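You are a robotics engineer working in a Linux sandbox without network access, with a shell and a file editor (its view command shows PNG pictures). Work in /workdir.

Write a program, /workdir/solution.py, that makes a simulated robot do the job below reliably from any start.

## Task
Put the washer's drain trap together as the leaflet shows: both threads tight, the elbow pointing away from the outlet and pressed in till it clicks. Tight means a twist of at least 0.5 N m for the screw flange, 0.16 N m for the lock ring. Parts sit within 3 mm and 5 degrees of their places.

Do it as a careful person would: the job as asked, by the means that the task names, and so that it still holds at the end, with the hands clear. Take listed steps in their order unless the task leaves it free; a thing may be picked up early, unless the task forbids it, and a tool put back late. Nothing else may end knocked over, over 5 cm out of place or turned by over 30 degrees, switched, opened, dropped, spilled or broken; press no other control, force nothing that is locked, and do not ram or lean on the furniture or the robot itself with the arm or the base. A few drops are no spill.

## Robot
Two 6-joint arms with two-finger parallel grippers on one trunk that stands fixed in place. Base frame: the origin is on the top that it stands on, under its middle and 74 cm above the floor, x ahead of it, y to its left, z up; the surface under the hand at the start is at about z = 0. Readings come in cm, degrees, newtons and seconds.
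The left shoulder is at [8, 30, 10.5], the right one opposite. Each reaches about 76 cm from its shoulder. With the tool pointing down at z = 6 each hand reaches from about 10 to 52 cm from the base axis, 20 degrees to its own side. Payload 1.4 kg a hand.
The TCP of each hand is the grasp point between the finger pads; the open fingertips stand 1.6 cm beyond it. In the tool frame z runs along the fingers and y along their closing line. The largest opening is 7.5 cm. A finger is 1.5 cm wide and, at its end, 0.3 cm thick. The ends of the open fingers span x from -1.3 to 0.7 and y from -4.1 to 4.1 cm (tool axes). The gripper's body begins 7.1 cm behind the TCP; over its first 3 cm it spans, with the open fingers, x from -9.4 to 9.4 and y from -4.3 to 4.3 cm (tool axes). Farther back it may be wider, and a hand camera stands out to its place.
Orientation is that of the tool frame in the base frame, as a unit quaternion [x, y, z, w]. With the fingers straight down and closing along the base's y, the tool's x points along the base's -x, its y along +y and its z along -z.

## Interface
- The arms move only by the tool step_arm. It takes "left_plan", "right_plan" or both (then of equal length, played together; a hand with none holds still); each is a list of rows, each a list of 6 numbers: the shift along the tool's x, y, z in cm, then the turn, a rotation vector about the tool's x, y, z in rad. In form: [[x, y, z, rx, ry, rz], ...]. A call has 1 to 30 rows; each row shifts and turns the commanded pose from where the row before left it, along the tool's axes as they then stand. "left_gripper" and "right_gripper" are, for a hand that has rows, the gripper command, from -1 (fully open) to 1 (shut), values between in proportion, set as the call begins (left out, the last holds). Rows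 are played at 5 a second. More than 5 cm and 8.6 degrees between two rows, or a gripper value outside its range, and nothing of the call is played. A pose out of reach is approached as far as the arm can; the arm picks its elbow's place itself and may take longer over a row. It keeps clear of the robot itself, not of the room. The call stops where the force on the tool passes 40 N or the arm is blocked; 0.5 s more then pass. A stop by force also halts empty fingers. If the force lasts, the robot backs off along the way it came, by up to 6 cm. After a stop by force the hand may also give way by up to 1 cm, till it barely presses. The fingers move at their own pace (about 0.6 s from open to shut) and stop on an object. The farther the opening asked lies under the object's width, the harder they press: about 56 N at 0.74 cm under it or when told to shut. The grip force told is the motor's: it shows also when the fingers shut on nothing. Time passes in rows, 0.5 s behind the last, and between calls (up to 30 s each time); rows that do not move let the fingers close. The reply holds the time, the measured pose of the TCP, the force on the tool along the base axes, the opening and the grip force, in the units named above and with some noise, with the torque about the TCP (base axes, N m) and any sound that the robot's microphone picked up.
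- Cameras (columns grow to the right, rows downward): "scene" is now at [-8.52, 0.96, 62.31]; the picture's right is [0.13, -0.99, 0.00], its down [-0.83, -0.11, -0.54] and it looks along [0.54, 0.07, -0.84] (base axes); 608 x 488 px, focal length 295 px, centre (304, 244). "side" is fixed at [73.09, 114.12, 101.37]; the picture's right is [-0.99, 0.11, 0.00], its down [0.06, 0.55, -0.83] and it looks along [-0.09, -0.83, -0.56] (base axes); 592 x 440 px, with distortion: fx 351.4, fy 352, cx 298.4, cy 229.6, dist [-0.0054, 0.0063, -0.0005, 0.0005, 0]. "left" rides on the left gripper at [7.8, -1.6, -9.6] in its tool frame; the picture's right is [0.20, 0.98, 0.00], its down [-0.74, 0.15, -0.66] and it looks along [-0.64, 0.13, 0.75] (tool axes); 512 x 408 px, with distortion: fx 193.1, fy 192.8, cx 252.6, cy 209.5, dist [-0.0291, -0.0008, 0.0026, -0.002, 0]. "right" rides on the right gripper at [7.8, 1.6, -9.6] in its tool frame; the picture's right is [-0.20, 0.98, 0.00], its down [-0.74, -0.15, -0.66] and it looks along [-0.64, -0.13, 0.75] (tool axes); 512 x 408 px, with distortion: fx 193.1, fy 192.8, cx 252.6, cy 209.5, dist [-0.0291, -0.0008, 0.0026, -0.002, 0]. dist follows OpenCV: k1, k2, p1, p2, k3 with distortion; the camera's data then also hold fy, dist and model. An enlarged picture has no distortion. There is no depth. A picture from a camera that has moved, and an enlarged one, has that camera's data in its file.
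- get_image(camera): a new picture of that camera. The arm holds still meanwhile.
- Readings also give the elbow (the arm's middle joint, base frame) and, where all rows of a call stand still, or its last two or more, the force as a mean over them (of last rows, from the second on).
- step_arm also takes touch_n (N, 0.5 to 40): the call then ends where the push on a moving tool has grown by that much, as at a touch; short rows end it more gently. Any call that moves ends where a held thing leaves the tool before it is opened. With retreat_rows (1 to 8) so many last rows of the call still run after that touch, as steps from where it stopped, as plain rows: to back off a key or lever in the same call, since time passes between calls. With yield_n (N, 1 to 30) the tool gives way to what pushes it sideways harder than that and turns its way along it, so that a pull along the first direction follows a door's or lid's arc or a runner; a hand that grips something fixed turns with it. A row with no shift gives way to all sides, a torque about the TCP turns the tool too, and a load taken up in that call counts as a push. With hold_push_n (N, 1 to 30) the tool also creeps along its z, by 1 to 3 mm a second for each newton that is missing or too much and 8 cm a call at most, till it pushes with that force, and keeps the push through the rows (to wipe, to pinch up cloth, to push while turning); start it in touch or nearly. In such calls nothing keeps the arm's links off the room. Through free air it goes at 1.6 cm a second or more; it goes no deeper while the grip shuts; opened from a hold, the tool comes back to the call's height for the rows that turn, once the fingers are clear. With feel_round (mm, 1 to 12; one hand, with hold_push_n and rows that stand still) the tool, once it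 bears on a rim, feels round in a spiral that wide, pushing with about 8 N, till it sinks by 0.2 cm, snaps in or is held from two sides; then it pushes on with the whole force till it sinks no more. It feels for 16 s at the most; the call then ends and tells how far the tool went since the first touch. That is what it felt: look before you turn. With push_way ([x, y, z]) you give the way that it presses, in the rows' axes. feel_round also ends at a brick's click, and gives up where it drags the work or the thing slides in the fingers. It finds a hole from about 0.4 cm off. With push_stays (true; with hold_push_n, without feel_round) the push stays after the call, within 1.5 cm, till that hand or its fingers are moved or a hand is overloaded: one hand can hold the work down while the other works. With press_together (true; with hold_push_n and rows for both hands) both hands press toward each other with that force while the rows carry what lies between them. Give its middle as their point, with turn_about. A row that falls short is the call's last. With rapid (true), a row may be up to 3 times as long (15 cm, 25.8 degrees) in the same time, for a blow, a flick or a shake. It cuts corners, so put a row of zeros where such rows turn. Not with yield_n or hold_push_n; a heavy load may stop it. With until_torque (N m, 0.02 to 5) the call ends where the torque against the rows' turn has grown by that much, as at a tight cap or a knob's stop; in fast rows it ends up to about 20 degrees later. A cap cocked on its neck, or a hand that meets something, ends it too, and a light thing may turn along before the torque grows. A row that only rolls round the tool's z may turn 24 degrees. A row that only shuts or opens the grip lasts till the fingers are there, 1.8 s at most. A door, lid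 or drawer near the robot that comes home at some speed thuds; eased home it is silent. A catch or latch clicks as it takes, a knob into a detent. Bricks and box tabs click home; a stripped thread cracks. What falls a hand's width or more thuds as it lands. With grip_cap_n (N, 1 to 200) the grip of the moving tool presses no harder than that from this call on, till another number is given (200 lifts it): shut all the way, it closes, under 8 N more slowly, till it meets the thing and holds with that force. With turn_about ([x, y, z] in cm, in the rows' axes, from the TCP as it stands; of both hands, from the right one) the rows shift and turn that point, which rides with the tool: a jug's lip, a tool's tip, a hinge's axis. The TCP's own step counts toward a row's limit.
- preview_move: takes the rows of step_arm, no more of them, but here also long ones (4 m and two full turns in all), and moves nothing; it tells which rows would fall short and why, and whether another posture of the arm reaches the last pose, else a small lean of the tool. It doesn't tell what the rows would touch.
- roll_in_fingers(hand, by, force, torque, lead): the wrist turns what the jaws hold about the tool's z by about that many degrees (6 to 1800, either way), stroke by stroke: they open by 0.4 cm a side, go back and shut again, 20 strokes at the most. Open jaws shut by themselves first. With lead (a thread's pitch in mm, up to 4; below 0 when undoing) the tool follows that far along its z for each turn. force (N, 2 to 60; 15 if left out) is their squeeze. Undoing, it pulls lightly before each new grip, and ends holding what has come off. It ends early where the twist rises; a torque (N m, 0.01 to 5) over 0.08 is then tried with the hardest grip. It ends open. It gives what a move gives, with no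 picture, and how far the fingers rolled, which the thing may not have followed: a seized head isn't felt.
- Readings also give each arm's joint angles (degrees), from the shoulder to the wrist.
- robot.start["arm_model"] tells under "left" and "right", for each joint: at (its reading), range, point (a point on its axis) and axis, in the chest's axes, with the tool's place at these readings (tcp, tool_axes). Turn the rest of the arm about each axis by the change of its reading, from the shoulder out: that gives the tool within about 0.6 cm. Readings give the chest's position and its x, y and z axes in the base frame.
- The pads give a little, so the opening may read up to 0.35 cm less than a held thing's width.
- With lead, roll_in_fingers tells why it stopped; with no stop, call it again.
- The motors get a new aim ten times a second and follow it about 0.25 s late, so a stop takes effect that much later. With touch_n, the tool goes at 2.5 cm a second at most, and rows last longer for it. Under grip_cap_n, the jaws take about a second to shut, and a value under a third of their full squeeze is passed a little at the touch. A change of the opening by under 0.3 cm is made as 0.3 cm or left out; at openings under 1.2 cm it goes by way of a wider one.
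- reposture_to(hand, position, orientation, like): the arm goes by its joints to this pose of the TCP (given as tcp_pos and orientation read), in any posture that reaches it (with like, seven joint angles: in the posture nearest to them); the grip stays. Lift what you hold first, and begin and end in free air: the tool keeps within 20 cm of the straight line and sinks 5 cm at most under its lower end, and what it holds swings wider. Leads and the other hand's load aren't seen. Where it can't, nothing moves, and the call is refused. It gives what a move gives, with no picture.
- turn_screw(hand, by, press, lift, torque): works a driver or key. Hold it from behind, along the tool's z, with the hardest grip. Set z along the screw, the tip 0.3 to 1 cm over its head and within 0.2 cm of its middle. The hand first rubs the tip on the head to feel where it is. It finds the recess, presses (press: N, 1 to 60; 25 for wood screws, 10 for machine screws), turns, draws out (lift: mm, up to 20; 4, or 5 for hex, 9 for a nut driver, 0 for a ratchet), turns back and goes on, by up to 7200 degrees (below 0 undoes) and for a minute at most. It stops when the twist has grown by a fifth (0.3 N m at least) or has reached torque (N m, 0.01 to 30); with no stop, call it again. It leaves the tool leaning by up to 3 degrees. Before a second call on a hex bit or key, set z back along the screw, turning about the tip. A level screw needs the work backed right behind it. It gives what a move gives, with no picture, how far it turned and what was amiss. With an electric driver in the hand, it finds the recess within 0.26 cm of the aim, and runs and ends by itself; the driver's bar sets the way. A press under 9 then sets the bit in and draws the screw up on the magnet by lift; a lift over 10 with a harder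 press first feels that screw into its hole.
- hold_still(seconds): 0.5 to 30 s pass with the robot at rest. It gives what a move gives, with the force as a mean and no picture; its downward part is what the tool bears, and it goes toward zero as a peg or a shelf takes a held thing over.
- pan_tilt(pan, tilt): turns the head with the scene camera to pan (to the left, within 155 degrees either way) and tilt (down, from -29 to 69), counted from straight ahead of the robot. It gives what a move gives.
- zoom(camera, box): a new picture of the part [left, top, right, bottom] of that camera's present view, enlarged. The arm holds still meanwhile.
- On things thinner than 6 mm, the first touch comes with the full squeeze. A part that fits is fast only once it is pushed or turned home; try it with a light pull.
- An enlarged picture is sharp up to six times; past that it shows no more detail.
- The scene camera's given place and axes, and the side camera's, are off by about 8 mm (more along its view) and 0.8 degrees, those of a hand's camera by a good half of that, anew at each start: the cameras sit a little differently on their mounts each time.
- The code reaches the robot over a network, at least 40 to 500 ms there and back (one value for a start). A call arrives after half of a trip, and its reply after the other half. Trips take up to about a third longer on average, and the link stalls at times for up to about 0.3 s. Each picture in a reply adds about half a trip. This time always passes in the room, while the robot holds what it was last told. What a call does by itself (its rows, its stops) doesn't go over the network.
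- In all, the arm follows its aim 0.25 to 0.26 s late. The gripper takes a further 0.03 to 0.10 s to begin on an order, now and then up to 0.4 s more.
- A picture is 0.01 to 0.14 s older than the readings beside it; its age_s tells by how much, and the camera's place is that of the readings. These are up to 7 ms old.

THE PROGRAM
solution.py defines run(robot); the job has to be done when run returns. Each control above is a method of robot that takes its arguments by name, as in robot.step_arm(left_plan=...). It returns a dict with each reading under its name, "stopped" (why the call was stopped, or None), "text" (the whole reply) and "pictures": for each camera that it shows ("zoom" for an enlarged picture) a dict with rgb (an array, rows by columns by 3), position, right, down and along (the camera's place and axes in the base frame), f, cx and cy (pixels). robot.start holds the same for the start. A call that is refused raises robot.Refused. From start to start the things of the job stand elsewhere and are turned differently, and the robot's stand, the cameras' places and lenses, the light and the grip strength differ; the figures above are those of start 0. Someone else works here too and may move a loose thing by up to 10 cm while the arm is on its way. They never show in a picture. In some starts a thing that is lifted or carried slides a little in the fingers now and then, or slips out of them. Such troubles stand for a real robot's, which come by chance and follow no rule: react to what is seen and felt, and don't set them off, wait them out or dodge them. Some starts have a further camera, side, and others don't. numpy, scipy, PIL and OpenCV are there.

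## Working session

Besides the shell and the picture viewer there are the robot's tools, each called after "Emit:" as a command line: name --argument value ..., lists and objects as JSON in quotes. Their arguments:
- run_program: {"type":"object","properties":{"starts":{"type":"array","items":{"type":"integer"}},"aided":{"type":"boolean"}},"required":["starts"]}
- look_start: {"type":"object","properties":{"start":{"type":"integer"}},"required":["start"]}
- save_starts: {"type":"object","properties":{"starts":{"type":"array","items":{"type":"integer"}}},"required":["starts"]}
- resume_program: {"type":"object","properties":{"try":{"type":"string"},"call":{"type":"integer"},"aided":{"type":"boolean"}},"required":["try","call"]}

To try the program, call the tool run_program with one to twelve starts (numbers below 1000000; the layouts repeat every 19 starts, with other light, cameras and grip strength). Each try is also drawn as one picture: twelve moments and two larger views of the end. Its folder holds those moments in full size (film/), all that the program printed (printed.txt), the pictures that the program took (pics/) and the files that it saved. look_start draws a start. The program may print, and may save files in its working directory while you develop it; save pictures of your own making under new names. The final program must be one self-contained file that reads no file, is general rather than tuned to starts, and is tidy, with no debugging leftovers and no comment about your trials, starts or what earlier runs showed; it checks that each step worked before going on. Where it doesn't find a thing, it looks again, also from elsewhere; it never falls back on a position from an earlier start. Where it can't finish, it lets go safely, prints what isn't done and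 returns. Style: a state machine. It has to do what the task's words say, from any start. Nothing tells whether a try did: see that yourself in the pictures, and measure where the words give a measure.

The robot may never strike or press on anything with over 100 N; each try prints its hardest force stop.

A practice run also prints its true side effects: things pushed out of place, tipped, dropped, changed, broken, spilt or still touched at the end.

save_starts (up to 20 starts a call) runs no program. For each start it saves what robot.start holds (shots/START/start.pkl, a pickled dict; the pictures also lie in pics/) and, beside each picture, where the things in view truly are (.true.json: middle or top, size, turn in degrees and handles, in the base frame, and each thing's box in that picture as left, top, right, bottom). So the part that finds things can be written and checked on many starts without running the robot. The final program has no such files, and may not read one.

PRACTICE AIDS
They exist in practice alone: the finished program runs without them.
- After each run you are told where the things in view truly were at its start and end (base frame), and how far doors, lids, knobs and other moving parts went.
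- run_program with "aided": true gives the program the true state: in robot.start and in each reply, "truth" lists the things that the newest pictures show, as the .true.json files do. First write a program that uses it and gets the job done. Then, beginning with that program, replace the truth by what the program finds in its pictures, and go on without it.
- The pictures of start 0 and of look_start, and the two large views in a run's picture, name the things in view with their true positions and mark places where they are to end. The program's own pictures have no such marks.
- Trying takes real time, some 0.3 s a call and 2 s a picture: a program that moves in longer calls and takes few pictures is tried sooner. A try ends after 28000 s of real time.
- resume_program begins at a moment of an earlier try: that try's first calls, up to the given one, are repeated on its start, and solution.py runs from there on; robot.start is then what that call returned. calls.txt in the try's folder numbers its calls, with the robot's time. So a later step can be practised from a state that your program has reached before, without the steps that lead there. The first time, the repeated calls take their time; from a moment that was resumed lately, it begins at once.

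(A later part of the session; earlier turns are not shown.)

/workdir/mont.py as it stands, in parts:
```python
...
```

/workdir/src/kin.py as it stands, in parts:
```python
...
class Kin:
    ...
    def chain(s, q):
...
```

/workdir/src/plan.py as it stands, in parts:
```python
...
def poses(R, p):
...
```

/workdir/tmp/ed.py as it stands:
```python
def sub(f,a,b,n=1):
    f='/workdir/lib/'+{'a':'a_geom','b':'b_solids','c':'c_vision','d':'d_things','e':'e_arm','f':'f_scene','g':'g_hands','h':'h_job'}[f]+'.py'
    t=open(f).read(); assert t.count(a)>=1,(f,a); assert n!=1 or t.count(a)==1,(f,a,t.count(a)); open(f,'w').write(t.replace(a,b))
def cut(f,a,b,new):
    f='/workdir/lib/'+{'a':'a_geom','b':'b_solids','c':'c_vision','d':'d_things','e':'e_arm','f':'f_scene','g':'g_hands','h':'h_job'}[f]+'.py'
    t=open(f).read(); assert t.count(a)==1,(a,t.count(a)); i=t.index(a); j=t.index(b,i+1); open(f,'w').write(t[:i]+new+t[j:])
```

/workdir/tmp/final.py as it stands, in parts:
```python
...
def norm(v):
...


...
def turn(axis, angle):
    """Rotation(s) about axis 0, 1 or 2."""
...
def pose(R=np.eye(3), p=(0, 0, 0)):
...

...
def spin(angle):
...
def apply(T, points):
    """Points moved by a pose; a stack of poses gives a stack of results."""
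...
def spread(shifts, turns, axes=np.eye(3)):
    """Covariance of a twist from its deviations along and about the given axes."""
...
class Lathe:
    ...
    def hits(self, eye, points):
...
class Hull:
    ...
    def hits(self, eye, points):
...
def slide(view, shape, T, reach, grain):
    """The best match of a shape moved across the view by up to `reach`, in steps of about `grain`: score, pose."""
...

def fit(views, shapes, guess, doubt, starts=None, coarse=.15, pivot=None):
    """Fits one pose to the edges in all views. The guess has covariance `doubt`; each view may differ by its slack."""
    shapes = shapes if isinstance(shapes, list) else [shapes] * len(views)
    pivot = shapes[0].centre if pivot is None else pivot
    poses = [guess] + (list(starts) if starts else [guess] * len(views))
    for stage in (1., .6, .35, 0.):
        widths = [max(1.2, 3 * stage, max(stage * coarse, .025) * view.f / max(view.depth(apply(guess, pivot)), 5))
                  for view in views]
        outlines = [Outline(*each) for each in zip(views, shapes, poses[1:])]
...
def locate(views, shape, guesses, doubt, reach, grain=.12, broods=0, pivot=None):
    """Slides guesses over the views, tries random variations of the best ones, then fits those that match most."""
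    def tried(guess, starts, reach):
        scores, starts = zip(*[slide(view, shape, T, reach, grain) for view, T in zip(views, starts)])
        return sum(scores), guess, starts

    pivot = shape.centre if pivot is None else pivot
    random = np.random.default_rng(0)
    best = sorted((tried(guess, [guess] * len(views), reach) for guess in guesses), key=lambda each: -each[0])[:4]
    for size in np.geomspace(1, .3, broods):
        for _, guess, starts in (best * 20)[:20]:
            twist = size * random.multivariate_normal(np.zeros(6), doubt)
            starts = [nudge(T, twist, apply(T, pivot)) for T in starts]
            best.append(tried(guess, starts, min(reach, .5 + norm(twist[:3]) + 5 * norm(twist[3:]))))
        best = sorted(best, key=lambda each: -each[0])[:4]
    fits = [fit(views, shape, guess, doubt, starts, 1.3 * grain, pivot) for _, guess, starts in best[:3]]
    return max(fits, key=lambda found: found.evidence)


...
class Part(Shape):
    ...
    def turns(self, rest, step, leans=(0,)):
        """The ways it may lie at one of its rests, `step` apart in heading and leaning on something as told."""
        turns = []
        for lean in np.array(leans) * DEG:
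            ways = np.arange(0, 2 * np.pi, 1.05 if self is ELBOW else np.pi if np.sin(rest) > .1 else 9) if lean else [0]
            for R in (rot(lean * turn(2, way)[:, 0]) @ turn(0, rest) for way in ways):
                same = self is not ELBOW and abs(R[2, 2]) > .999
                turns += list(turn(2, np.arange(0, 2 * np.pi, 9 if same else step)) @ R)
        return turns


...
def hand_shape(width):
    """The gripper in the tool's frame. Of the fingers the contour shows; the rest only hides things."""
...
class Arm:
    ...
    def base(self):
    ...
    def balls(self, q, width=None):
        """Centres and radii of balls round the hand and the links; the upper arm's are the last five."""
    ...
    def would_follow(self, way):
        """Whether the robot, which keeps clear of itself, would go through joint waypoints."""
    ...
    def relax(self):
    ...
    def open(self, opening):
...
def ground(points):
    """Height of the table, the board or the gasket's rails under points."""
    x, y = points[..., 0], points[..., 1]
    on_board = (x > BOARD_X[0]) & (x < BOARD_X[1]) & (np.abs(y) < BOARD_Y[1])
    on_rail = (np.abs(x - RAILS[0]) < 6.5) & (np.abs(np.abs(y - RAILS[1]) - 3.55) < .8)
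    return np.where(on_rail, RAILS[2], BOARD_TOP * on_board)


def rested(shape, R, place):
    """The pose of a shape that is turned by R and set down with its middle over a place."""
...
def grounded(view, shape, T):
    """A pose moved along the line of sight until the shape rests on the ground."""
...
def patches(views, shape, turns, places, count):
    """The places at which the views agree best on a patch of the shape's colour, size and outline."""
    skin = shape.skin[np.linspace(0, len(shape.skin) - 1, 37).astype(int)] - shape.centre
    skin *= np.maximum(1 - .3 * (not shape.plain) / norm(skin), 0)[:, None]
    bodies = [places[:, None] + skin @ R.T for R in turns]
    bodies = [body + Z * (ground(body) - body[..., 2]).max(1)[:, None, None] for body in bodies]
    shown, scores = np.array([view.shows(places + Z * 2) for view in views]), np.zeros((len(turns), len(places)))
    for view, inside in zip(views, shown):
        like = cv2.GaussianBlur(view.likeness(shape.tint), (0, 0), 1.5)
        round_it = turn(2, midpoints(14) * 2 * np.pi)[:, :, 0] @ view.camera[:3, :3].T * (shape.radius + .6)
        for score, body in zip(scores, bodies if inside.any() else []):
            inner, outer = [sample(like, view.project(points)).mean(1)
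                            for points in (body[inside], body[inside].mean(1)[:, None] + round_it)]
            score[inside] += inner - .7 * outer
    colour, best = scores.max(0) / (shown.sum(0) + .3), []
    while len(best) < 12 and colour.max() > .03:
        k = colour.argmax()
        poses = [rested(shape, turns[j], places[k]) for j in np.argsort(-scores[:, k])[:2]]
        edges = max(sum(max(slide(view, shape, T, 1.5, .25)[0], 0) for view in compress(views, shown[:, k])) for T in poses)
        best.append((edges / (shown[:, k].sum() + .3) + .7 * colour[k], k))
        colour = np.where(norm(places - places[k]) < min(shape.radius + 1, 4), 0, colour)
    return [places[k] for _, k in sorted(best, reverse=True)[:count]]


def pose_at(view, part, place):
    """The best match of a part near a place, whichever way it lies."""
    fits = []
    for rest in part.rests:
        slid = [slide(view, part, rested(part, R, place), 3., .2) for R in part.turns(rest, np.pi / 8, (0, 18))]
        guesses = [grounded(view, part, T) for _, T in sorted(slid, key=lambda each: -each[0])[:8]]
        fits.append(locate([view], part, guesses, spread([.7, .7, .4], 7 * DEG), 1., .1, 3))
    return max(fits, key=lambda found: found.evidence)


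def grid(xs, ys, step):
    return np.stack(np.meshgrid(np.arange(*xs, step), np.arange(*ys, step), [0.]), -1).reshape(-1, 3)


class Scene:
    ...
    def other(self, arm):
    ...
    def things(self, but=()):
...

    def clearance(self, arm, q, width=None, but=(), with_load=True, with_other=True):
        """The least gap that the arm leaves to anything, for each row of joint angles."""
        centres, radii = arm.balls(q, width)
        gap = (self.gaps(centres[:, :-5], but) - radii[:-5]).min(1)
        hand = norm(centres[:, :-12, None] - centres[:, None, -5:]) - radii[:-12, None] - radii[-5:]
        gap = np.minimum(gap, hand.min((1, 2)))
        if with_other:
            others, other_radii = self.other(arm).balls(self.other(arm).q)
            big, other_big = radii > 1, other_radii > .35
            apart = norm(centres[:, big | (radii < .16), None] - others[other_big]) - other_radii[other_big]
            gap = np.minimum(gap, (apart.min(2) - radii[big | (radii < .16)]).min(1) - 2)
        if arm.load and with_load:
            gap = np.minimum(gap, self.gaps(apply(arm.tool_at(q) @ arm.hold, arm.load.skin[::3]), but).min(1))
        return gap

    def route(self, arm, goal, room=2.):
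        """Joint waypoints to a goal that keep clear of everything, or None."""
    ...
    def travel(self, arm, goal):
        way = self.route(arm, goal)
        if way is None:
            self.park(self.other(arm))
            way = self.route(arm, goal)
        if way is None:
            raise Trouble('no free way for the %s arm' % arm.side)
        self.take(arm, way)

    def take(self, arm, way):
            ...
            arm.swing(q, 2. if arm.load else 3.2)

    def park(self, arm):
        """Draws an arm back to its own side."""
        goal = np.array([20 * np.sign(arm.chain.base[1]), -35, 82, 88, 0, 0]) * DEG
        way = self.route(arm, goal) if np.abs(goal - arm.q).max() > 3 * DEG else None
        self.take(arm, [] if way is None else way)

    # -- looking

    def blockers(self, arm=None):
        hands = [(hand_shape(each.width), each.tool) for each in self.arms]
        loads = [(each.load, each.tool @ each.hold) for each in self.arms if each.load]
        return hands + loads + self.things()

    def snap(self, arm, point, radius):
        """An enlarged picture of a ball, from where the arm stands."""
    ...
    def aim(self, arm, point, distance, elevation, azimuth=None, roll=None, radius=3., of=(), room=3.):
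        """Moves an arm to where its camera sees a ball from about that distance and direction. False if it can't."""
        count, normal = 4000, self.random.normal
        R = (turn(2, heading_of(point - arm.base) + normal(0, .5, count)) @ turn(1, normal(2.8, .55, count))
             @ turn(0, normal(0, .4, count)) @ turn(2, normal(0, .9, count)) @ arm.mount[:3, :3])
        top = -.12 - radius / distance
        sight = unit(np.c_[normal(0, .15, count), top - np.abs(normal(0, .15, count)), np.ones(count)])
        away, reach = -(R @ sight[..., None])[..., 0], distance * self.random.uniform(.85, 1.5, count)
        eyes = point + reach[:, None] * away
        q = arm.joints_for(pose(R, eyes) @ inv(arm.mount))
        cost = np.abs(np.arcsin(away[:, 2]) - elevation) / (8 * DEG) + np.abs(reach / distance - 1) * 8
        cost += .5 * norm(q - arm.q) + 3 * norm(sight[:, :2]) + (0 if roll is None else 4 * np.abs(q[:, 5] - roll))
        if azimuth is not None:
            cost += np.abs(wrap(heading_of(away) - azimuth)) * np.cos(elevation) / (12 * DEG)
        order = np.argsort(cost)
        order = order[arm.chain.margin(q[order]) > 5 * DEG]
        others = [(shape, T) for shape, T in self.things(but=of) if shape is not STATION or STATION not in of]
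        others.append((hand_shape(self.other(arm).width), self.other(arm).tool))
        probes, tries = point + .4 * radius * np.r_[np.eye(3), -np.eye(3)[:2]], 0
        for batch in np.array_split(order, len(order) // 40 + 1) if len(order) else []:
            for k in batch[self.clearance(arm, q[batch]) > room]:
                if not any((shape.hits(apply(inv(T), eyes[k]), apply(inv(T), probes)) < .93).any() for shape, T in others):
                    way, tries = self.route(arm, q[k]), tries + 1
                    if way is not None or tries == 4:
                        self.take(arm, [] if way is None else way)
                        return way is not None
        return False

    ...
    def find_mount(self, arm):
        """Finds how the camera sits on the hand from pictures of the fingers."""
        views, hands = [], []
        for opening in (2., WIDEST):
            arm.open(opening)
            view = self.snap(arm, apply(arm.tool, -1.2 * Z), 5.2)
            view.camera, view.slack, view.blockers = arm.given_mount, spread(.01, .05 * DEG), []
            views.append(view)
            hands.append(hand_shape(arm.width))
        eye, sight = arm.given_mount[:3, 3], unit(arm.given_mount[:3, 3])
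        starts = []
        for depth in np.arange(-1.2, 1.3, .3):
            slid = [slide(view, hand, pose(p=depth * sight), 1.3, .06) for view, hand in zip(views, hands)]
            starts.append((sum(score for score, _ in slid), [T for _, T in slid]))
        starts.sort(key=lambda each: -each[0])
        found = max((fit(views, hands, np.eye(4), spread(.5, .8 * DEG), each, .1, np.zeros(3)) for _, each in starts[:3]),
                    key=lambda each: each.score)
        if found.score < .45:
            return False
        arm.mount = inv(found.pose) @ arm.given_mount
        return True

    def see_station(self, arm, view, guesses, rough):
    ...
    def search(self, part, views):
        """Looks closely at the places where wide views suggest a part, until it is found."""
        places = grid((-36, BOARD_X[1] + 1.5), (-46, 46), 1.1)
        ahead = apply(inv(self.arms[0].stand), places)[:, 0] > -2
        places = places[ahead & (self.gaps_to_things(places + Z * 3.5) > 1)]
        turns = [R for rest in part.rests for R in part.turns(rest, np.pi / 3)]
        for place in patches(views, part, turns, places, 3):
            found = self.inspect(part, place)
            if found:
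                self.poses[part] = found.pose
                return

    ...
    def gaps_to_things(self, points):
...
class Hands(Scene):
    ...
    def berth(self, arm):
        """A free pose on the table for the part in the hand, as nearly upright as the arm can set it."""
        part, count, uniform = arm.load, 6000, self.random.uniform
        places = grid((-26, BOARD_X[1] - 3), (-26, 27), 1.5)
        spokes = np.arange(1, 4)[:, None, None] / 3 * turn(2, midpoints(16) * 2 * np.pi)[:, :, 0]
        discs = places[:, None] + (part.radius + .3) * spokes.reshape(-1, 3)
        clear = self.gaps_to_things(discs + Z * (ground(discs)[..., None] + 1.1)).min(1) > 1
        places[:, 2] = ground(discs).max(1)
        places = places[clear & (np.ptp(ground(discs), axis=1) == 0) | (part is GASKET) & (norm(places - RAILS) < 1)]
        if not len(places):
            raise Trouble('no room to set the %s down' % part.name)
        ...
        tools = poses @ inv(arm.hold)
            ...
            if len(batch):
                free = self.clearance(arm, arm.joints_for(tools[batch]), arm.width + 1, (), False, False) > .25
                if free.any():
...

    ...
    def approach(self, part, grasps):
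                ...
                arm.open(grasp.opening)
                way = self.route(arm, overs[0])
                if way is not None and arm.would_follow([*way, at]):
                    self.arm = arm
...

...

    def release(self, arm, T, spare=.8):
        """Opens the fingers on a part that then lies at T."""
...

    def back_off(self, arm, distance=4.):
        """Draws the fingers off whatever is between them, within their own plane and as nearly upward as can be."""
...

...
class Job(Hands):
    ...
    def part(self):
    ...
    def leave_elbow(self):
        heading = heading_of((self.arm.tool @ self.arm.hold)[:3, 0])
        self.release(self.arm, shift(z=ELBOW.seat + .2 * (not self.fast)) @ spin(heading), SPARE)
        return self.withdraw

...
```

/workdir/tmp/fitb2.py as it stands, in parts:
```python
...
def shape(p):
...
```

```bash
cd /workdir; sed -n '1140,1200p' runs/040_start31/out.txt | cut -c1-260
```

```text
  #913 r n1  tool(-2.68 1.50 20.31 t84.3@33 y-55) w2.99 g35 F[-0.7 -0.3 -1.7] M[ 0.04  0.   -0.03] 
  #914 r n1 open3.8  tool(-2.67 1.49 20.26 t84.4@32 y-55) w3.80 g0 F[-0.7  0.2 -0.9] M[ 0.05 -0.04 -0.06] 
== #914 elbow withdraw cpu147 wall3631 t1514
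  #915 r n8  tool(-4.48 6.29 20.80 t84.3@33 y-55) w3.77 g0 F[ 0.  -4.4  0.8] M[0.02 0.03 0.02] 
== #915 elbow check cpu147 wall3642 t1517
  #916 fit station v1 s0.60 e77 sh0.32 (-0.05 0.25 0.13 t0.4@-19 y0) c from(0.00 0.00 0.00 t0.0@0 y0) 
  #917 fit station v1 s0.73 e71 sh0.31 (-0.09 0.26 0.22 t0.7@-33 y0) c from(0.00 0.00 0.00 t0.0@0 y0) 
  #917 fit elbow v2 s0.33 e8 sh0.82 (0.07 0.19 15.37 t1.1@-90 y138) c[-1.53  1.55 18.38] from(0.14 -0.01 15.75 t0.3@-74 y140) TRUE [-1.1  1.9 18.4] t0 y122.0
  #917 fit elbow v2 s0.45 e21 sh0.78 (-0.32 -0.20 15.29 t2.1@24 y121) c[-1.31  1.68 18.29] from(0.14 -0.01 15.75 t0.3@-74 y140) TRUE [-1.1  1.9 18.4] t0 y122.0
== #917 elbow point cpu150 wall3647 t1517
  #918 l n1 open4.7  tool(-7.56 10.60 26.87 t128.3@-58 y-94) w4.73 g0 F[ 0.1 -1.8 -0.6] M[ 0.04 -0.02 -0.02] 
  #919 preview left q[-46. -15. 120.   5.  15.   4.] True
  #920 l n1  tool(-6.49 9.65 27.33 t125.9@-58 y-91) w4.73 g0 F[0.6 1.6 1. ] M[0.01 0.13 0.  ] 
  #921 l n5  tool(-0.97 2.43 28.29 t110.7@-59 y-66) w4.73 g0 F[1.  1.  2.2] M[ 0.04  0.13 -0.03] 
  #922 l n1  tool(-0.31 1.22 28.06 t108.9@-60 y-63) w4.73 g0 F[1.  0.8 2.5] M[ 0.06  0.12 -0.01] 
  #923 l n6  tool(-0.41 1.02 23.00 t107.3@-59 y-61) w4.73 g0 F[ 3.4 -1.1  2.4] M[ 0.06  0.2  -0.02] 
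  #924 fit station v1 s0.70 e39 sh0.16 (0.09 -0.14 0.12 t0.1@-5 y0) c from(0.00 0.00 0.00 t0.0@0 y0) 
  #925 l n3  tool(-0.08 0.50 22.92 t104.7@-59 y-61) w4.70 g0 F[0.6 2.2 4.8] M[ 0.12  0.21 -0.08] 
  #926 l n1  tool(-0.09 0.47 22.67 t104.6@-59 y-61) w4.70 g0 F[2.4 1.9 5.8] M[ 0.14  0.37 -0.29] 
  #927 l n1  tool(-0.07 0.51 22.32 t104.6@-59 y-61) w4.70 g0 F[3.7 1.2 7.7] M[ 0.13  0.44 -0.32] 
  #928 l n1  tool(-0.07 0.51 22.27 t104.6@-59 y-61) w4.70 g0 F[ 3.7 -1.2  6.4] M[ 0.22  0.42 -0.21] 
  #929 l n1  tool(-0.07 0.52 22.26 t104.6@-59 y-61) w4.70 g0 F[ 3.8 -0.9  6.2] M[ 0.18  0.33 -0.15] 
  #930 l n1  tool(-0.18 0.60 22.20 t104.3@-59 y-61) w4.70 g0 F[ 3.  -2.   6.8] M[ 0.2   0.36 -0.06] 
  #931 l n1  tool(-0.25 0.57 22.24 t104.0@-59 y-61) w4.70 g0 F[ 3.5 -2.4  6.1] M[ 0.21  0.36 -0.08] 
  #932 l n1  tool(-0.30 0.60 22.24 t103.4@-59 y-61) w4.70 g0 F[ 5.2 -0.3  6.6] M[ 0.18  0.39 -0.1 ] 
  #933 l n1  tool(-0.29 0.60 22.28 t103.3@-59 y-61) w4.70 g0 F[ 3.2 -0.2  7.2] M[ 0.19  0.44 -0.23] 
  #934 l n7  tool(-0.17 0.47 22.13 t103.5@-59 y-61) w4.70 g0 F[-2.   5.7  3.1] M[ 0.04  0.36 -0.16] 
  #935 l n1  tool(0.03 0.31 22.08 t103.4@-59 y-61) w4.70 g0 F[1.5 2.6 7.2] M[ 0.18  0.43 -0.17] 
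  #936 l n1  tool(-0.06 0.28 20.71 t104.9@-59 y-61) w4.73 g1 F[2.4 1.1 8. ] M[ 0.29  0.37 -0.24] 
  #937 l n1  tool(-0.18 0.42 20.64 t104.6@-59 y-61) w4.73 g1 F[ 5.7 -0.1  4.7] M[ 0.13  0.2  -0.14] 
  #938 l n1  tool(-0.20 0.54 20.68 t104.3@-59 y-60) w4.73 g0 F[ 4.7 -1.   5.4] M[ 0.2   0.27 -0.14] 
  #939 l n1  tool(-0.20 0.55 20.72 t103.9@-59 y-60) w4.73 g1 F[ 4.9 -1.4  7. ] M[ 0.27  0.32 -0.1 ] 
  #940 l n1  tool(-0.17 0.57 20.74 t103.8@-58 y-60) w4.73 g2 F[6.1 0.5 5.8] M[ 0.25  0.27 -0.25] 
  #941 l n1  tool(-0.18 0.61 20.78 t103.4@-58 y-59) w4.73 g2 F[5.6 0.6 6.1] M[ 0.24  0.31 -0.24] 
  #942 l n1  tool(-0.16 0.56 20.86 t102.9@-58 y-59) w4.76 g1 F[5.1 1.1 6.4] M[ 0.27  0.32 -0.29] 
PRINT Setback: the fingers did not get round the elbow.
   at seize:255 < point:325
== #942 elbow recover cpu152 wall3685 t1552
  #944 l n1  tool(-0.31 0.53 20.58 t103.2@-58 y-59) w4.76 g2 F[5.6 1.1 6.5] M[ 0.28  0.32 -0.25] 
  #945 l n1 open5.8  tool(-0.67 0.26 20.55 t103.2@-59 y-60) w5.74 g0 F[3.8 1.  5.4] M[ 0.12  0.32 -0.33] 
  #946 l n6  tool(-1.52 1.32 20.75 t109.0@-59 y-60) w5.74 g0 F[ 3.  -4.  -4.2] M[ 0.   -0.06  0.15] 
== #946 elbow check cpu152 wall3691 t1557
PRINT Setback: the right arm was stopped.
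   at send:196 < send:20 < follow:229 < swing:238 < take:164 < aim:217 < watch:351 < check:199
== #947 elbow recover cpu160 wall3712 t1568
  #948 l n1  tool(-1.78 -2.70 24.55 t99.8@-61 y-66) w5.74 g0 F[1.4 0.1 2. ] M[-0.04  0.07 -0.04] 
  #949 l n1 open6.7  tool(-1.71 -2.68 24.52 t99.8@-61 y-65) w6.76 g0 F[ 0.7 -0.4  4.2] M[ 0.05  0.07 -0.04] 
  #950 l n6  tool(-1.10 -6.56 28.25 t97.0@-62 y-69) w6.76 g0 F[-3.1  4.7 -4.4] M[-0.16 -0.2  -0.21] 
== #950 elbow check cpu160 wall3717 t1572
  #952 r n9  tool(-14.70 -3.57 24.46 t127.9@84 y-3) w3.77 g0 F[-1.2  1.2 -2.4] M[ 0.01 -0.04 -0.06] 
  #953 r n6  tool(-5.56 -14.06 26.02 t141.0@74 y14) w3.77 g0 F[-2.9  1.1 -5.2] M[-0.02 -0.09 -0.07] 
  #954 fit station v1 s0.66 e156 sh0.66 (-0.01 0.08 0.07 t0.3@95 y1) c from(0.00 0.00 0.00 t0.0@0 y0) 
  #954 fit elbow v1 s0.59 e20 sh0.82 (-0.12 -0.18 15.40 t1.5@32 y122) c[-1.17  1.68 18.38] from(-0.32 -0.20 15.29 t2.1@24 y121) TRUE [-1.1  1.9 18.4] t0 y122.0
== #954 elbow point cpu164 wall3729 t1581
  #955 r n21  tool(-7.67 -33.11 29.13 t135.3@-19 y-17) w3.77 g0 F[ 0.3  1.6 -1.2] M[0.03 0.11 0.11] 
  #957 l n1 open4.7  tool(-0.88 -6.40 28.81 t96.7@-62 y-68) w4.96 g0 F[ 1.8 -0.3  0.3] M[0.01 0.   0.04] 
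  #958 preview left q[-46. -15. 120.   5.  13.   4.] True
  #959 l n3  tool(-0.66 1.03 28.76 t107.2@-59 y-61) w4.64 g0 F[-1.9 -0.5 -3.9] M[-0.07 -0.03  0.03] 
  #960 l n7  tool(-0.66 1.09 22.27 t108.5@-59 y-60) w4.64 g0 F[0.1 1.  2.4] M[ 0.06  0.09 -0.02] 
  #961 fit station v1 s0.65 e38 sh0.18 (0.00 -0.07 0.16 t0.1@-7 y0) c from(0.00 0.00 0.00 t0.0@0 y0) 
  #962 l n2  tool(-0.52 0.98 21.08 t108.5@-59 y-60) w4.64 g0 F[0.4 0.9 2.6] M[0.09 0.04 0.  ] 
```

```bash
cd /workdir; grep -l "left the tool\|lost what" runs/*/out.txt runs/*/calls.txt runs/*/printed.txt 2>/dev/null; sed -n '755,870p' runs/040_start32/out.txt | grep -v "fit station" | cut -c1-190 | awk 'NR<22 || /PRINT|==|preview/'
```

```text
runs/037_start21/out.txt
runs/037_start27/out.txt
runs/037_start28/out.txt
runs/040_start32/out.txt
runs/040_start47/out.txt
runs/040_start32/printed.txt
runs/040_start47/printed.txt
  #611 preview left q[-81.  37.  67.  47.   4.  13.] False
  #612 l n15  tool(-13.12 48.68 29.79 t134.5@18 y22) w4.80 g0 F[ 0.2 -0.6  3.2] M[-0.03  0.07 -0.07] 
  #613 r n1 open4.8  tool(-12.54 -23.46 29.26 t134.3@-19 y-16) w4.77 g0 F[0.6 2.5 2.2] M[ 0.01  0.07 -0.07] 
  #614 preview right q[ 34.  -5. 122.  68.  -1.  43.] True
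  #615 r n10  tool(-18.38 -4.35 12.65 t174.3@-175 y19) w4.77 g0 F[0.4 0.2 1.3] M[-0.02 -0.03  0.03] 
  #616 fit elbow v1 s0.46 e25 sh1.00 (-17.53 -5.36 2.21 t95.4@171 y-95) c[-20.8   -7.02   2.06] from(-17.50 -5.18 2.30 t94.5@170 y-97) TRUE [-20.7  -6.9   1.7] t97 y-99.0
  #617 r n7  tool(-18.56 -4.98 6.14 t174.9@-155 y60) w4.77 g0 F[ 0.5 -0.5  2.5] M[ 0.01  0.05 -0.04] 
  #618 fit elbow v1 s0.51 e32 sh1.00 (-17.59 -5.33 2.19 t96.2@171 y-96) c[-20.87  -6.97   1.97] from(-17.53 -5.36 2.21 t95.4@171 y-95) TRUE [-20.7  -6.9   1.7] t97 y-99.0
  #619 r n2  tool(-18.72 -5.06 4.65 t175.3@-153 y64) w4.77 g0 F[2.7 1.2 1.2] M[0.01 0.1  0.01] 
  #620 r n3  tool(-18.69 -5.06 3.61 t176.0@-152 y65) w4.77 g0 F[-0.3 -0.3  1.8] M[-0.04  0.03  0.02] 
  #621 r n1  tool(-18.67 -5.06 3.19 t175.7@-153 y63) w4.77 g0 F[ 0.8 -0.3  2.2] M[-0.06  0.03  0.01] 
  #622 r n1  tool(-18.67 -5.05 3.17 t175.6@-153 y64) w4.77 g0 F[0.6 0.  1.2] M[-0.03  0.02  0.01] 
  #623 r n1  tool(-18.70 -5.06 3.15 t175.5@-153 y64) w4.77 g0 F[0.9 0.5 0.8] M[-0.01  0.02 -0.01] 
  #624 r n4 open0.0 {'grip_cap_n': 40} tool(-18.73 -5.08 3.12 t175.4@-153 y64) w3.49 g36 F[ 0.1 -0.4  2.4] M[-0.06  0.05  0.  ] 
PRINT Setback: the right hand lost what it held.
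   at send:195 < send:20 < follow:229 < trace:247 < glide:253 < lift:267 < pick:116
== #625 elbow recover cpu103 wall2318 t1145
  #627 r n1  tool(-18.81 -5.13 6.56 t175.4@-153 y64) w0.00 g0 F[-0.6 -0.2 -0.4] M[-0.03  0.    0.  ] 
  #628 r n1 open1.0  tool(-18.81 -5.13 6.56 t175.4@-153 y64) w0.99 g0 F[ 0.8  0.7 -0.5] M[0.02 0.   0.03] 
  #629 r n6  tool(-18.53 -4.93 10.54 t175.0@-152 y65) w0.99 g0 F[-0.9  0.7 -3.4] M[ 0.04 -0.04 -0.05] 
== #629 elbow find_again cpu103 wall2323 t1150
== #634 elbow pick cpu107 wall2335 t1156
  #637 preview left q[-77.  32.  79.  32.  13.  24.] True
PRINT Setback: the left arm cannot get there.
== #642 elbow recover cpu109 wall2359 t1178
== #646 elbow find_again cpu109 wall2364 t1183
== #651 elbow pick cpu112 wall2377 t1190
  #654 preview right q[ 51. -24. 131.  61.  22.  56.] True
PRINT Setback: no room for the fingers at the elbow.
== #658 elbow recover cpu114 wall2396 t1208
== #661 elbow find_again cpu114 wall2400 t1213
== #666 elbow pick cpu118 wall2412 t1218
  #668 preview right q[  73.  -25.  136.   68.   20. -101.] True
== #679 elbow carry cpu121 wall2447 t1243
PRINT Setback: the elbow sits badly in the fingers.
== #679 elbow set_down cpu121 wall2447 t1243
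== #685 elbow find_again cpu121 wall2473 t1258
== #690 elbow pick cpu125 wall2484 t1264
  #692 preview right q[ 86.  -4. 122.  65.  11. -57.] True
PRINT Setback: the elbow is not where it was.
== #696 elbow recover cpu126 wall2496 t1276
```

```bash
cd /workdir; for s in 21 27 28; do echo "--- $s"; grep -n -B3 -A1 "left the tool\|lost what" runs/037_start$s/out.txt | cut -c1-250 | head -12; done; sed -n '768,800p' runs/040_start32/out.txt | grep "fit elbow" | cut -c1-200 | head -4
```

```text
--- 21
963-  #738 fit elbow v1 s0.23 e-3 sh0.95 (-18.42 -6.98 6.77 t102.7@-171 y-91) c[-20.9   -9.5    5.76] from(-18.68 -7.24 6.99 t98.1@-164 y-74) TRUE [-20.8  -9.9   4.3] t76 y-75.0
964-  #738 fit elbow v1 s0.51 e32 sh0.91 (-18.58 -7.76 2.43 t74.3@-174 y-53) c[-20.95  -9.87   4.29] from(-18.68 -7.24 6.99 t98.1@-164 y-74) TRUE [-20.8  -9.9   4.3] t76 y-75.0
965-== #738 elbow carry cpu151 wall2242 t1142
966:  #739 r n9  tool(-19.64 -9.51 17.27 t141.3@61 y174) w0.00 g17 F[ 0.4 -0.4 -1.6] M[ 0.04  0.09 -0.02] stopped in row 9 (right hand): the held thing left the tool; the commanded pose is now the measured one
967-PRINT Setback: the right arm was stopped on its way.
--- 27
596-  #467 fit flange v1 s0.31 e10 sh0.94 (-21.65 -3.08 3.02 t1.1@-150 y0) c[-21.69  -3.1    5.42] from(-21.55 -2.96 3.15 t1.7@-148 y0) TRUE [-21.8  -3.3   5.5] t1 y-25.0
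597-  #467 fit flange v1 s0.31 e10 sh0.94 (-21.65 -3.08 3.02 t1.1@-151 y0) c[-21.69  -3.1    5.42] from(-21.55 -2.96 3.15 t1.7@-148 y0) TRUE [-21.8  -3.3   5.5] t1 y-25.0
598-== #467 flange carry cpu108 wall965 t654
599:  #468 r n3  tool(-19.68 -2.10 11.01 t151.1@65 y60) w3.58 g0 F[-0.5  1.2 -2.6] M[ 0.07  0.03 -0.08] stopped in row 3 (right hand): the held thing left the tool; the commanded pose is now the measured one
600-PRINT Setback: the right arm was stopped on its way.
601-   at take:166 < travel:159 < carry:122
602-== #468 flange recover cpu109 wall969 t658
603:  #469 r n1  tool(-19.70 -2.11 11.02 t151.1@65 y60) w1.46 g0 F[-0.1  0.1  0.2] M[0.01 0.01 0.01] stopped in row 1 (right hand): the held thing left the tool; the commanded pose is now the measured one
604-  #470 r n2  tool(-19.68 -2.05 11.99 t150.9@65 y61) w0.00 g0 F[-1.3  1.1 -2.6] M[ 0.05  0.02 -0.02] 
--- 28
355-  #294 r n1  tool(1.55 -25.36 10.85 t143.9@10 y10) w6.43 g0 F[-0.5  1.1  1.6] M[ 0.06  0.05 -0.03] 
356-  #295 r n1  tool(1.47 -25.46 10.68 t144.2@10 y10) w6.43 g0 F[-0.4  1.3  2.1] M[-0.01  0.    0.04] 
357-  #296 r n4 open0.0 {'grip_cap_n': 20} tool(1.45 -25.61 10.57 t144.3@10 y9) w4.75 g7 F[-0.9 -0.4  0.5] M[-0.01 -0.03 -0.01] 
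358:  #297 r n6  tool(1.54 -25.71 14.16 t144.2@10 y9) w2.94 g0 F[ 1.3  1.6 -2.8] M[ 0.01 -0.08 -0.02] stopped in row 6 (right hand): the held thing left the tool; the commanded pose is now the measured one
359-PRINT Setback: the right arm was stopped in lifting.
  #634 fit elbow v1 s0.27 e3 sh1.00 (-19.04 -5.26 0.44 t18.8@171 y-107) c[-20.61  -7.15   3.16] from(-19.33 -5.84 0.41 t18.0@157 y-113) TRUE [-18.5  -7.6   1.8] t102 y-102.0
  #634 fit elbow v1 s0.44 e24 sh1.00 (-15.20 -6.26 2.64 t106.3@165 y-87) c[-18.68  -7.42   2.44] from(-15.95 -5.82 2.65 t87.8@179 y-106) TRUE [-18.5  -7.6   1.8] t102 y-102.0
  #634 fit elbow v1 s0.28 e3 sh1.00 (-20.25 -10.72 1.41 t76.2@94 y12) c[-18.37  -7.6    1.85] from(-21.09 -10.45 2.95 t87.9@91 y16) TRUE [-18.5  -7.6   1.8] t102 y-102.0
  #639 fit elbow v1 s0.27 e2 sh1.00 (-15.27 -6.32 2.48 t102.0@167 y-85) c[-18.7   -7.64   2.48] from(-15.20 -6.26 2.64 t106.3@165 y-87) TRUE [-18.5  -7.6   1.8] t102 y-102.0
```

```bash
cd /workdir; ls runs/040_start47/dbg | sed -n '1,200p' | grep "^0099\|^0106\|^0113\|^0138\|^0163"; grep "fit cup v1 s0.[5-9].*t8[0-9]\|fit cup v1 s0.[5-9].*t9[0-9]" runs/040_start47/out.txt | grep -v "sh0" | cut -c1-80 | awk '{print $1,$5,$6,$11}' | tr '\n' ';' | cut -c1-1500
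```

```text
0099_026_cup_0.jpg
0099_027_cup_0.jpg
0099_028_cup_0.jpg
0106_029_cup_0.jpg
0106_030_cup_0.jpg
0106_031_cup_0.jpg
0113_032_cup_0.jpg
0113_033_cup_0.jpg
0113_034_cup_0.jpg
0138_037_cup_0.jpg
0138_038_cup_0.jpg
0138_039_cup_0.jpg
0163_042_cup_0.jpg
0163_043_cup_0.jpg
0163_044_cup_0.jpg
#99 s0.64 e20 t89.6@91;#106 s0.66 e21 t89.4@91;#113 s0.64 e43 t89.7@-90;#117 s0.63 e22 t89.8@-89;#119 s0.63 e22 t89.8@-89;#138 s0.86 e29 t89.8@-90;#142 s0.64 e22 t89.8@-89;#144 s0.63 e22 t89.8@-89;#163 s0.75 e24 t89.9@-90;#167 s0.63 e22 t89.8@-89;#169 s0.63 e22 t89.8@-89;#188 s0.73 e50 t89.5@-90;#192 s0.64 e22 t89.9@-89;#194 s0.63 e22 t89.8@-89;#214 s0.75 e24 t89.8@-90;#218 s0.64 e23 t89.8@-89;#220 s0.63 e22 t89.9@-89;#242 s0.75 e25 t89.9@-90;#246 s0.64 e22 t89.8@-89;#248 s0.63 e22 t89.8@-89;#267 s0.76 e53 t89.7@-90;#271 s0.64 e22 t89.8@-89;#273 s0.63 e22 t89.8@-89;#293 s0.86 e28 t90.0@-90;#297 s0.64 e22 t89.7@-89;#299 s0.63 e22 t89.9@-90;#319 s0.71 e48 t89.8@-90;#323 s0.64 e22 t89.9@-89;#325 s0.63 e22 t89.8@-90;#347 s0.87 e63 t90.2@-90;#351 s0.63 e22 t89.7@-89;#353 s0.63 e22 t89.9@-90;#372 s0.75 e24 t89.7@-90;#376 s0.64 e22 t89.8@-89;#378 s0.63 e22 t89.9@-90;#397 s0.85 e28 t90.1@-90;#401 s0.64 e22 t89.8@-90;#403 s0.63 e22 t90.0@-90;#422 s0.85 e28 t90.1@-90;#426 s0.64 e22 t89.9@-90;#428 s0.62 e21 t89.8@-90;#447 s0.74 e24 t89.6@-90;#451 s0.64 e22 t89.8@-89;#453 s0.63 e22 t89.8@-90;
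```

```bash
cd /workdir; d=runs/040_start47/dbg; python mont.py tmp/m.png 3 0.7 $d/0099_027_cup_0.jpg $d/0106_030_cup_0.jpg $d/0113_033_cup_0.jpg $d/0138_038_cup_0.jpg $d/0163_043_cup_0.jpg $(ls $d/0347*_cup_0.jpg | sed -n 2p)
```

```text
(no output)
```

View /workdir/tmp/m.png

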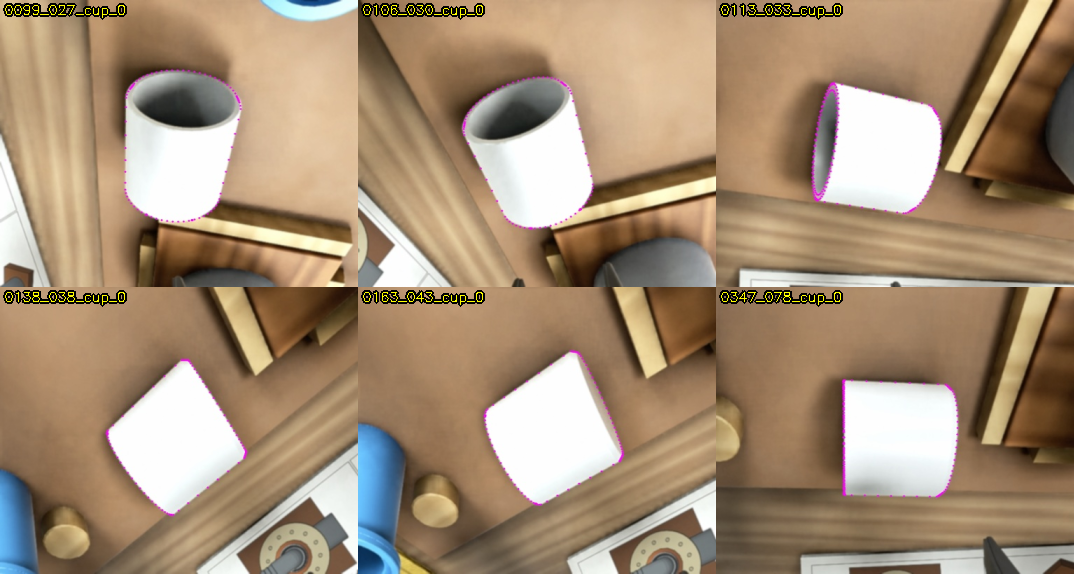

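```bash
cd /workdir/tmp; cat > e1.py <<'E'
from ed import *
# long lines
sub('d',"""            ways = np.arange(0, 2 * np.pi, 1.05 if self is ELBOW else np.pi if np.sin(rest) > .1 else 9) if lean else [0]
            for R in (rot(lean * turn(2, way)[:, 0]) @ turn(0, rest) for way in ways):
                same = self is not ELBOW and abs(R[2, 2]) > .999
                turns += list(turn(2, np.arange(0, 2 * np.pi, 9 if same else step)) @ R)
""","""            sides = 1 if not lean else 6 if self is ELBOW else 2 if np.sin(rest) > .1 else 1
            for side in np.arange(sides) * 2 * np.pi / sides:
                R = rot(lean * turn(2, side)[:, 0]) @ turn(0, rest)
                same = self is not ELBOW and abs(R[2, 2]) > .999
                turns += [R] if same else list(turn(2, np.arange(0, 2 * np.pi, step)) @ R)
""")
sub('f',"""        poses = [rested(shape, turns[j], places[k]) for j in np.argsort(-scores[:, k])[:2]]
        edges = max(sum(max(slide(view, shape, T, 1.5, .25)[0], 0) for view in compress(views, shown[:, k])) for T in poses)
        best.append((edges / (shown[:, k].sum() + .3) + .7 * colour[k], k))
""","""        poses = [rested(shape, turns[j], places[k]) for j in np.argsort(-scores[:, k])[:2]]
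        showing = list(compress(views, shown[:, k]))
        edges = max(sum(max(slide(view, shape, T, 1.5, .25)[0], 0) for view in showing) for T in poses)
        best.append((edges / (len(showing) + .3) + .7 * colour[k], k))
""")
sub('f',"""        others = [(shape, T) for shape, T in self.things(but=of) if shape is not STATION or STATION not in of]
        others.append((hand_shape(self.other(arm).width), self.other(arm).tool))
""","""        others = [(shape, inv(T)) for shape, T in self.things() if shape not in of]
        others.append((hand_shape(self.other(arm).width), inv(self.other(arm).tool)))
""")
sub('f',"""                if not any((shape.hits(apply(inv(T), eyes[k]), apply(inv(T), probes)) < .93).any() for shape, T in others):
""","""                if all(shape.hits(apply(back, eyes[k]), apply(back, probes)).min() > .93 for shape, back in others):
""")
sub('f',"""        found = max((fit(views, hands, np.eye(4), spread(.5, .8 * DEG), each, .1, np.zeros(3)) for _, each in starts[:3]),
                    key=lambda each: each.score)
        if found.score < .45:
            return False
        arm.mount = inv(found.pose) @ arm.given_mount
        return True
""","""        fits = [fit(views, hands, np.eye(4), spread(.5, .8 * DEG), each, .1, np.zeros(3)) for _, each in starts[:3]]
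        found = max(fits, key=lambda each: each.score)
        if found.score > .45:
            arm.mount = inv(found.pose) @ arm.given_mount
""")
# flipped fit
cut('f','def pose_at(','def grid(','''def pose_at(view, part, place):
    """The best match of a part near a place, whichever way it lies."""
    fits, doubt = [], spread([.7, .7, .4], 7 * DEG)
    for rest in part.rests:
        slid = [slide(view, part, rested(part, R, place), 3., .2) for R in part.turns(rest, np.pi / 8, (0, 18))]
        guesses = [grounded(view, part, T) for _, T in sorted(slid, key=lambda each: -each[0])[:8]]
        fits.append(locate([view], part, guesses, doubt, 1., .1, 3))
    found = best_of(fits)
    end_for_end = found.pose @ pose(turn(0, np.pi), 2 * part.centre)
    return best_of([found, fit([view], part, end_for_end, doubt)])


''')
sub('c',"""    fits = [fit(views, shape, guess, doubt, starts, 1.3 * grain, pivot) for _, guess, starts in best[:3]]
    return max(fits, key=lambda found: found.evidence)""","""    return best_of([fit(views, shape, guess, doubt, starts, 1.3 * grain, pivot) for _, guess, starts in best[:3]])""")
sub('c','''def fit(views,''','''def best_of(fits):
    return max(fits, key=lambda found: found.evidence)


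def fit(views,''')
# ground with the block
sub('f',"""    \"\"\"Height of the table, the board or the gasket's rails under points.\"\"\"
    x, y = points[..., 0], points[..., 1]
    on_board = (x > BOARD_X[0]) & (x < BOARD_X[1]) & (np.abs(y) < BOARD_Y[1])
    on_rail = (np.abs(x - RAILS[0]) < 6.5) & (np.abs(np.abs(y - RAILS[1]) - 3.55) < .8)
    return np.where(on_rail, RAILS[2], BOARD_TOP * on_board)
""","""    \"\"\"Height of the table, the board, the pot's stand or the gasket's rails under points.\"\"\"
    x, y = points[..., 0], points[..., 1]
    on_board = (x > BOARD_X[0]) & (x < BOARD_X[1]) & (np.abs(y) < BOARD_Y[1])
    on_stand = (np.abs(x) < 7.4) & (np.abs(y) < 8.4)
    on_rail = (np.abs(x - RAILS[0]) < 6.5) & (np.abs(np.abs(y - RAILS[1]) - 3.55) < .8)
    return np.select([on_stand, on_rail, on_board], [2.9, RAILS[2], BOARD_TOP])
""")
sub('f',"self.gaps_to_things(places + Z * 3.5) > 1)]","self.gaps_to_things(places + Z * np.maximum(ground(places) + 1.5, 3.5)[:, None]) > 1)]")
# parking
cut('f','    def park(self, arm):','    # -- looking','''    def park(self, arm):
        """Draws an arm back to its own side. False if there is no free way."""
        goal = np.array([20 * np.sign(arm.chain.base[1]), -35, 82, 88, 0, 0]) * DEG
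        way = self.route(arm, goal) if np.abs(goal - arm.q).max() > 3 * DEG else []
        self.take(arm, [] if way is None else way)
        return way is not None

    def make_room(self, arm):
        """Has the other arm draw back; this one first gives way to it if need be."""
        if not self.park(self.other(arm)) and self.park(arm):
            self.park(self.other(arm))

''')
import re
for f in 'fgh':
    try: sub(f,'self.park(self.other(arm))','self.make_room(arm)',0)
    except AssertionError: pass
sub('f','''        if not self.make_room(arm) and self.park(arm):
            self.make_room(arm)''','''        if not self.park(self.other(arm)) and self.park(arm):
            self.park(self.other(arm))''')
sub('g',"""                way = self.route(arm, overs[0])
                if way is not None and arm.would_follow([*way, at]):""","""                way = self.route(arm, overs[0])
                if way is not None and self.apart(arm, at[None]) > 0 and arm.would_follow([*way, at]):""")
sub('f',"""        if with_other:
            others, other_radii = self.other(arm).balls(self.other(arm).q)
            big, other_big = radii > 1, other_radii > .35
            apart = norm(centres[:, big | (radii < .16), None] - others[other_big]) - other_radii[other_big]
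            gap = np.minimum(gap, (apart.min(2) - radii[big | (radii < .16)]).min(1) - 2)
""","""        if with_other:
            gap = np.minimum(gap, self.gap_to_other(arm, centres, radii) - 2)
""")
sub('f','''    def clearance(self,''','''    def gap_to_other(self, arm, centres, radii):
        """The least gap between each set of an arm's balls and the other arm."""
        others, other_radii = self.other(arm).balls(self.other(arm).q)
        own, big = (radii > 1) | (radii < .16), other_radii > .35
        return (norm(centres[..., own, None, :] - others[big]) - other_radii[big] - radii[own, None]).min((-2, -1))

    def clearance(self,''')
sub('g',"""                if way is not None and self.apart(arm, at[None]) > 0 and arm.would_follow([*way, at]):""",
"""                if way is not None and self.gap_to_other(arm, *arm.balls(at)) > 1.5 and arm.would_follow([*way, at]):""")
# release
cut('g','    def release(self, arm, T','    def back_off(','''    def release(self, arm, T):
        """Opens the fingers on a part that then lies at T; only a little inside the pot or a bore."""
        tight = arm.width < 2.5 or arm.load is CUP and norm(T[:2, 3]) < 2
        arm.relax()
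        arm.open(arm.width + (.8 if tight else SPARE + .2))
        self.poses[arm.load], arm.load = T, None

''')
sub('h',"@ spin(heading), SPARE)","@ spin(heading))")
sub('g',"arm.width + 1, (), False, False) > .25","arm.width + 2, (), False, False) > .25")
E
python e1.py; grep -n "make_room\|self.park" ../lib/*.py
```

```text
../lib/f_scene.py:162:            self.make_room(arm)
../lib/f_scene.py:180:    def make_room(self, arm):
../lib/f_scene.py:182:        if not self.park(self.other(arm)) and self.park(arm):
../lib/f_scene.py:183:            self.park(self.other(arm))
../lib/f_scene.py:327:                self.make_room(arm)
../lib/g_hands.py:232:                self.make_room(arm)
../lib/g_hands.py:333:        self.make_room(arm)
../lib/h_job.py:72:                self.make_room(arm)
../lib/h_job.py:77:            self.make_room(arm)
../lib/h_job.py:245:        self.make_room(arm)
../lib/h_job.py:266:        self.make_room(arm)
../lib/h_job.py:385:        self.make_room(arm)
../lib/h_job.py:409:                self.park(arm)
```

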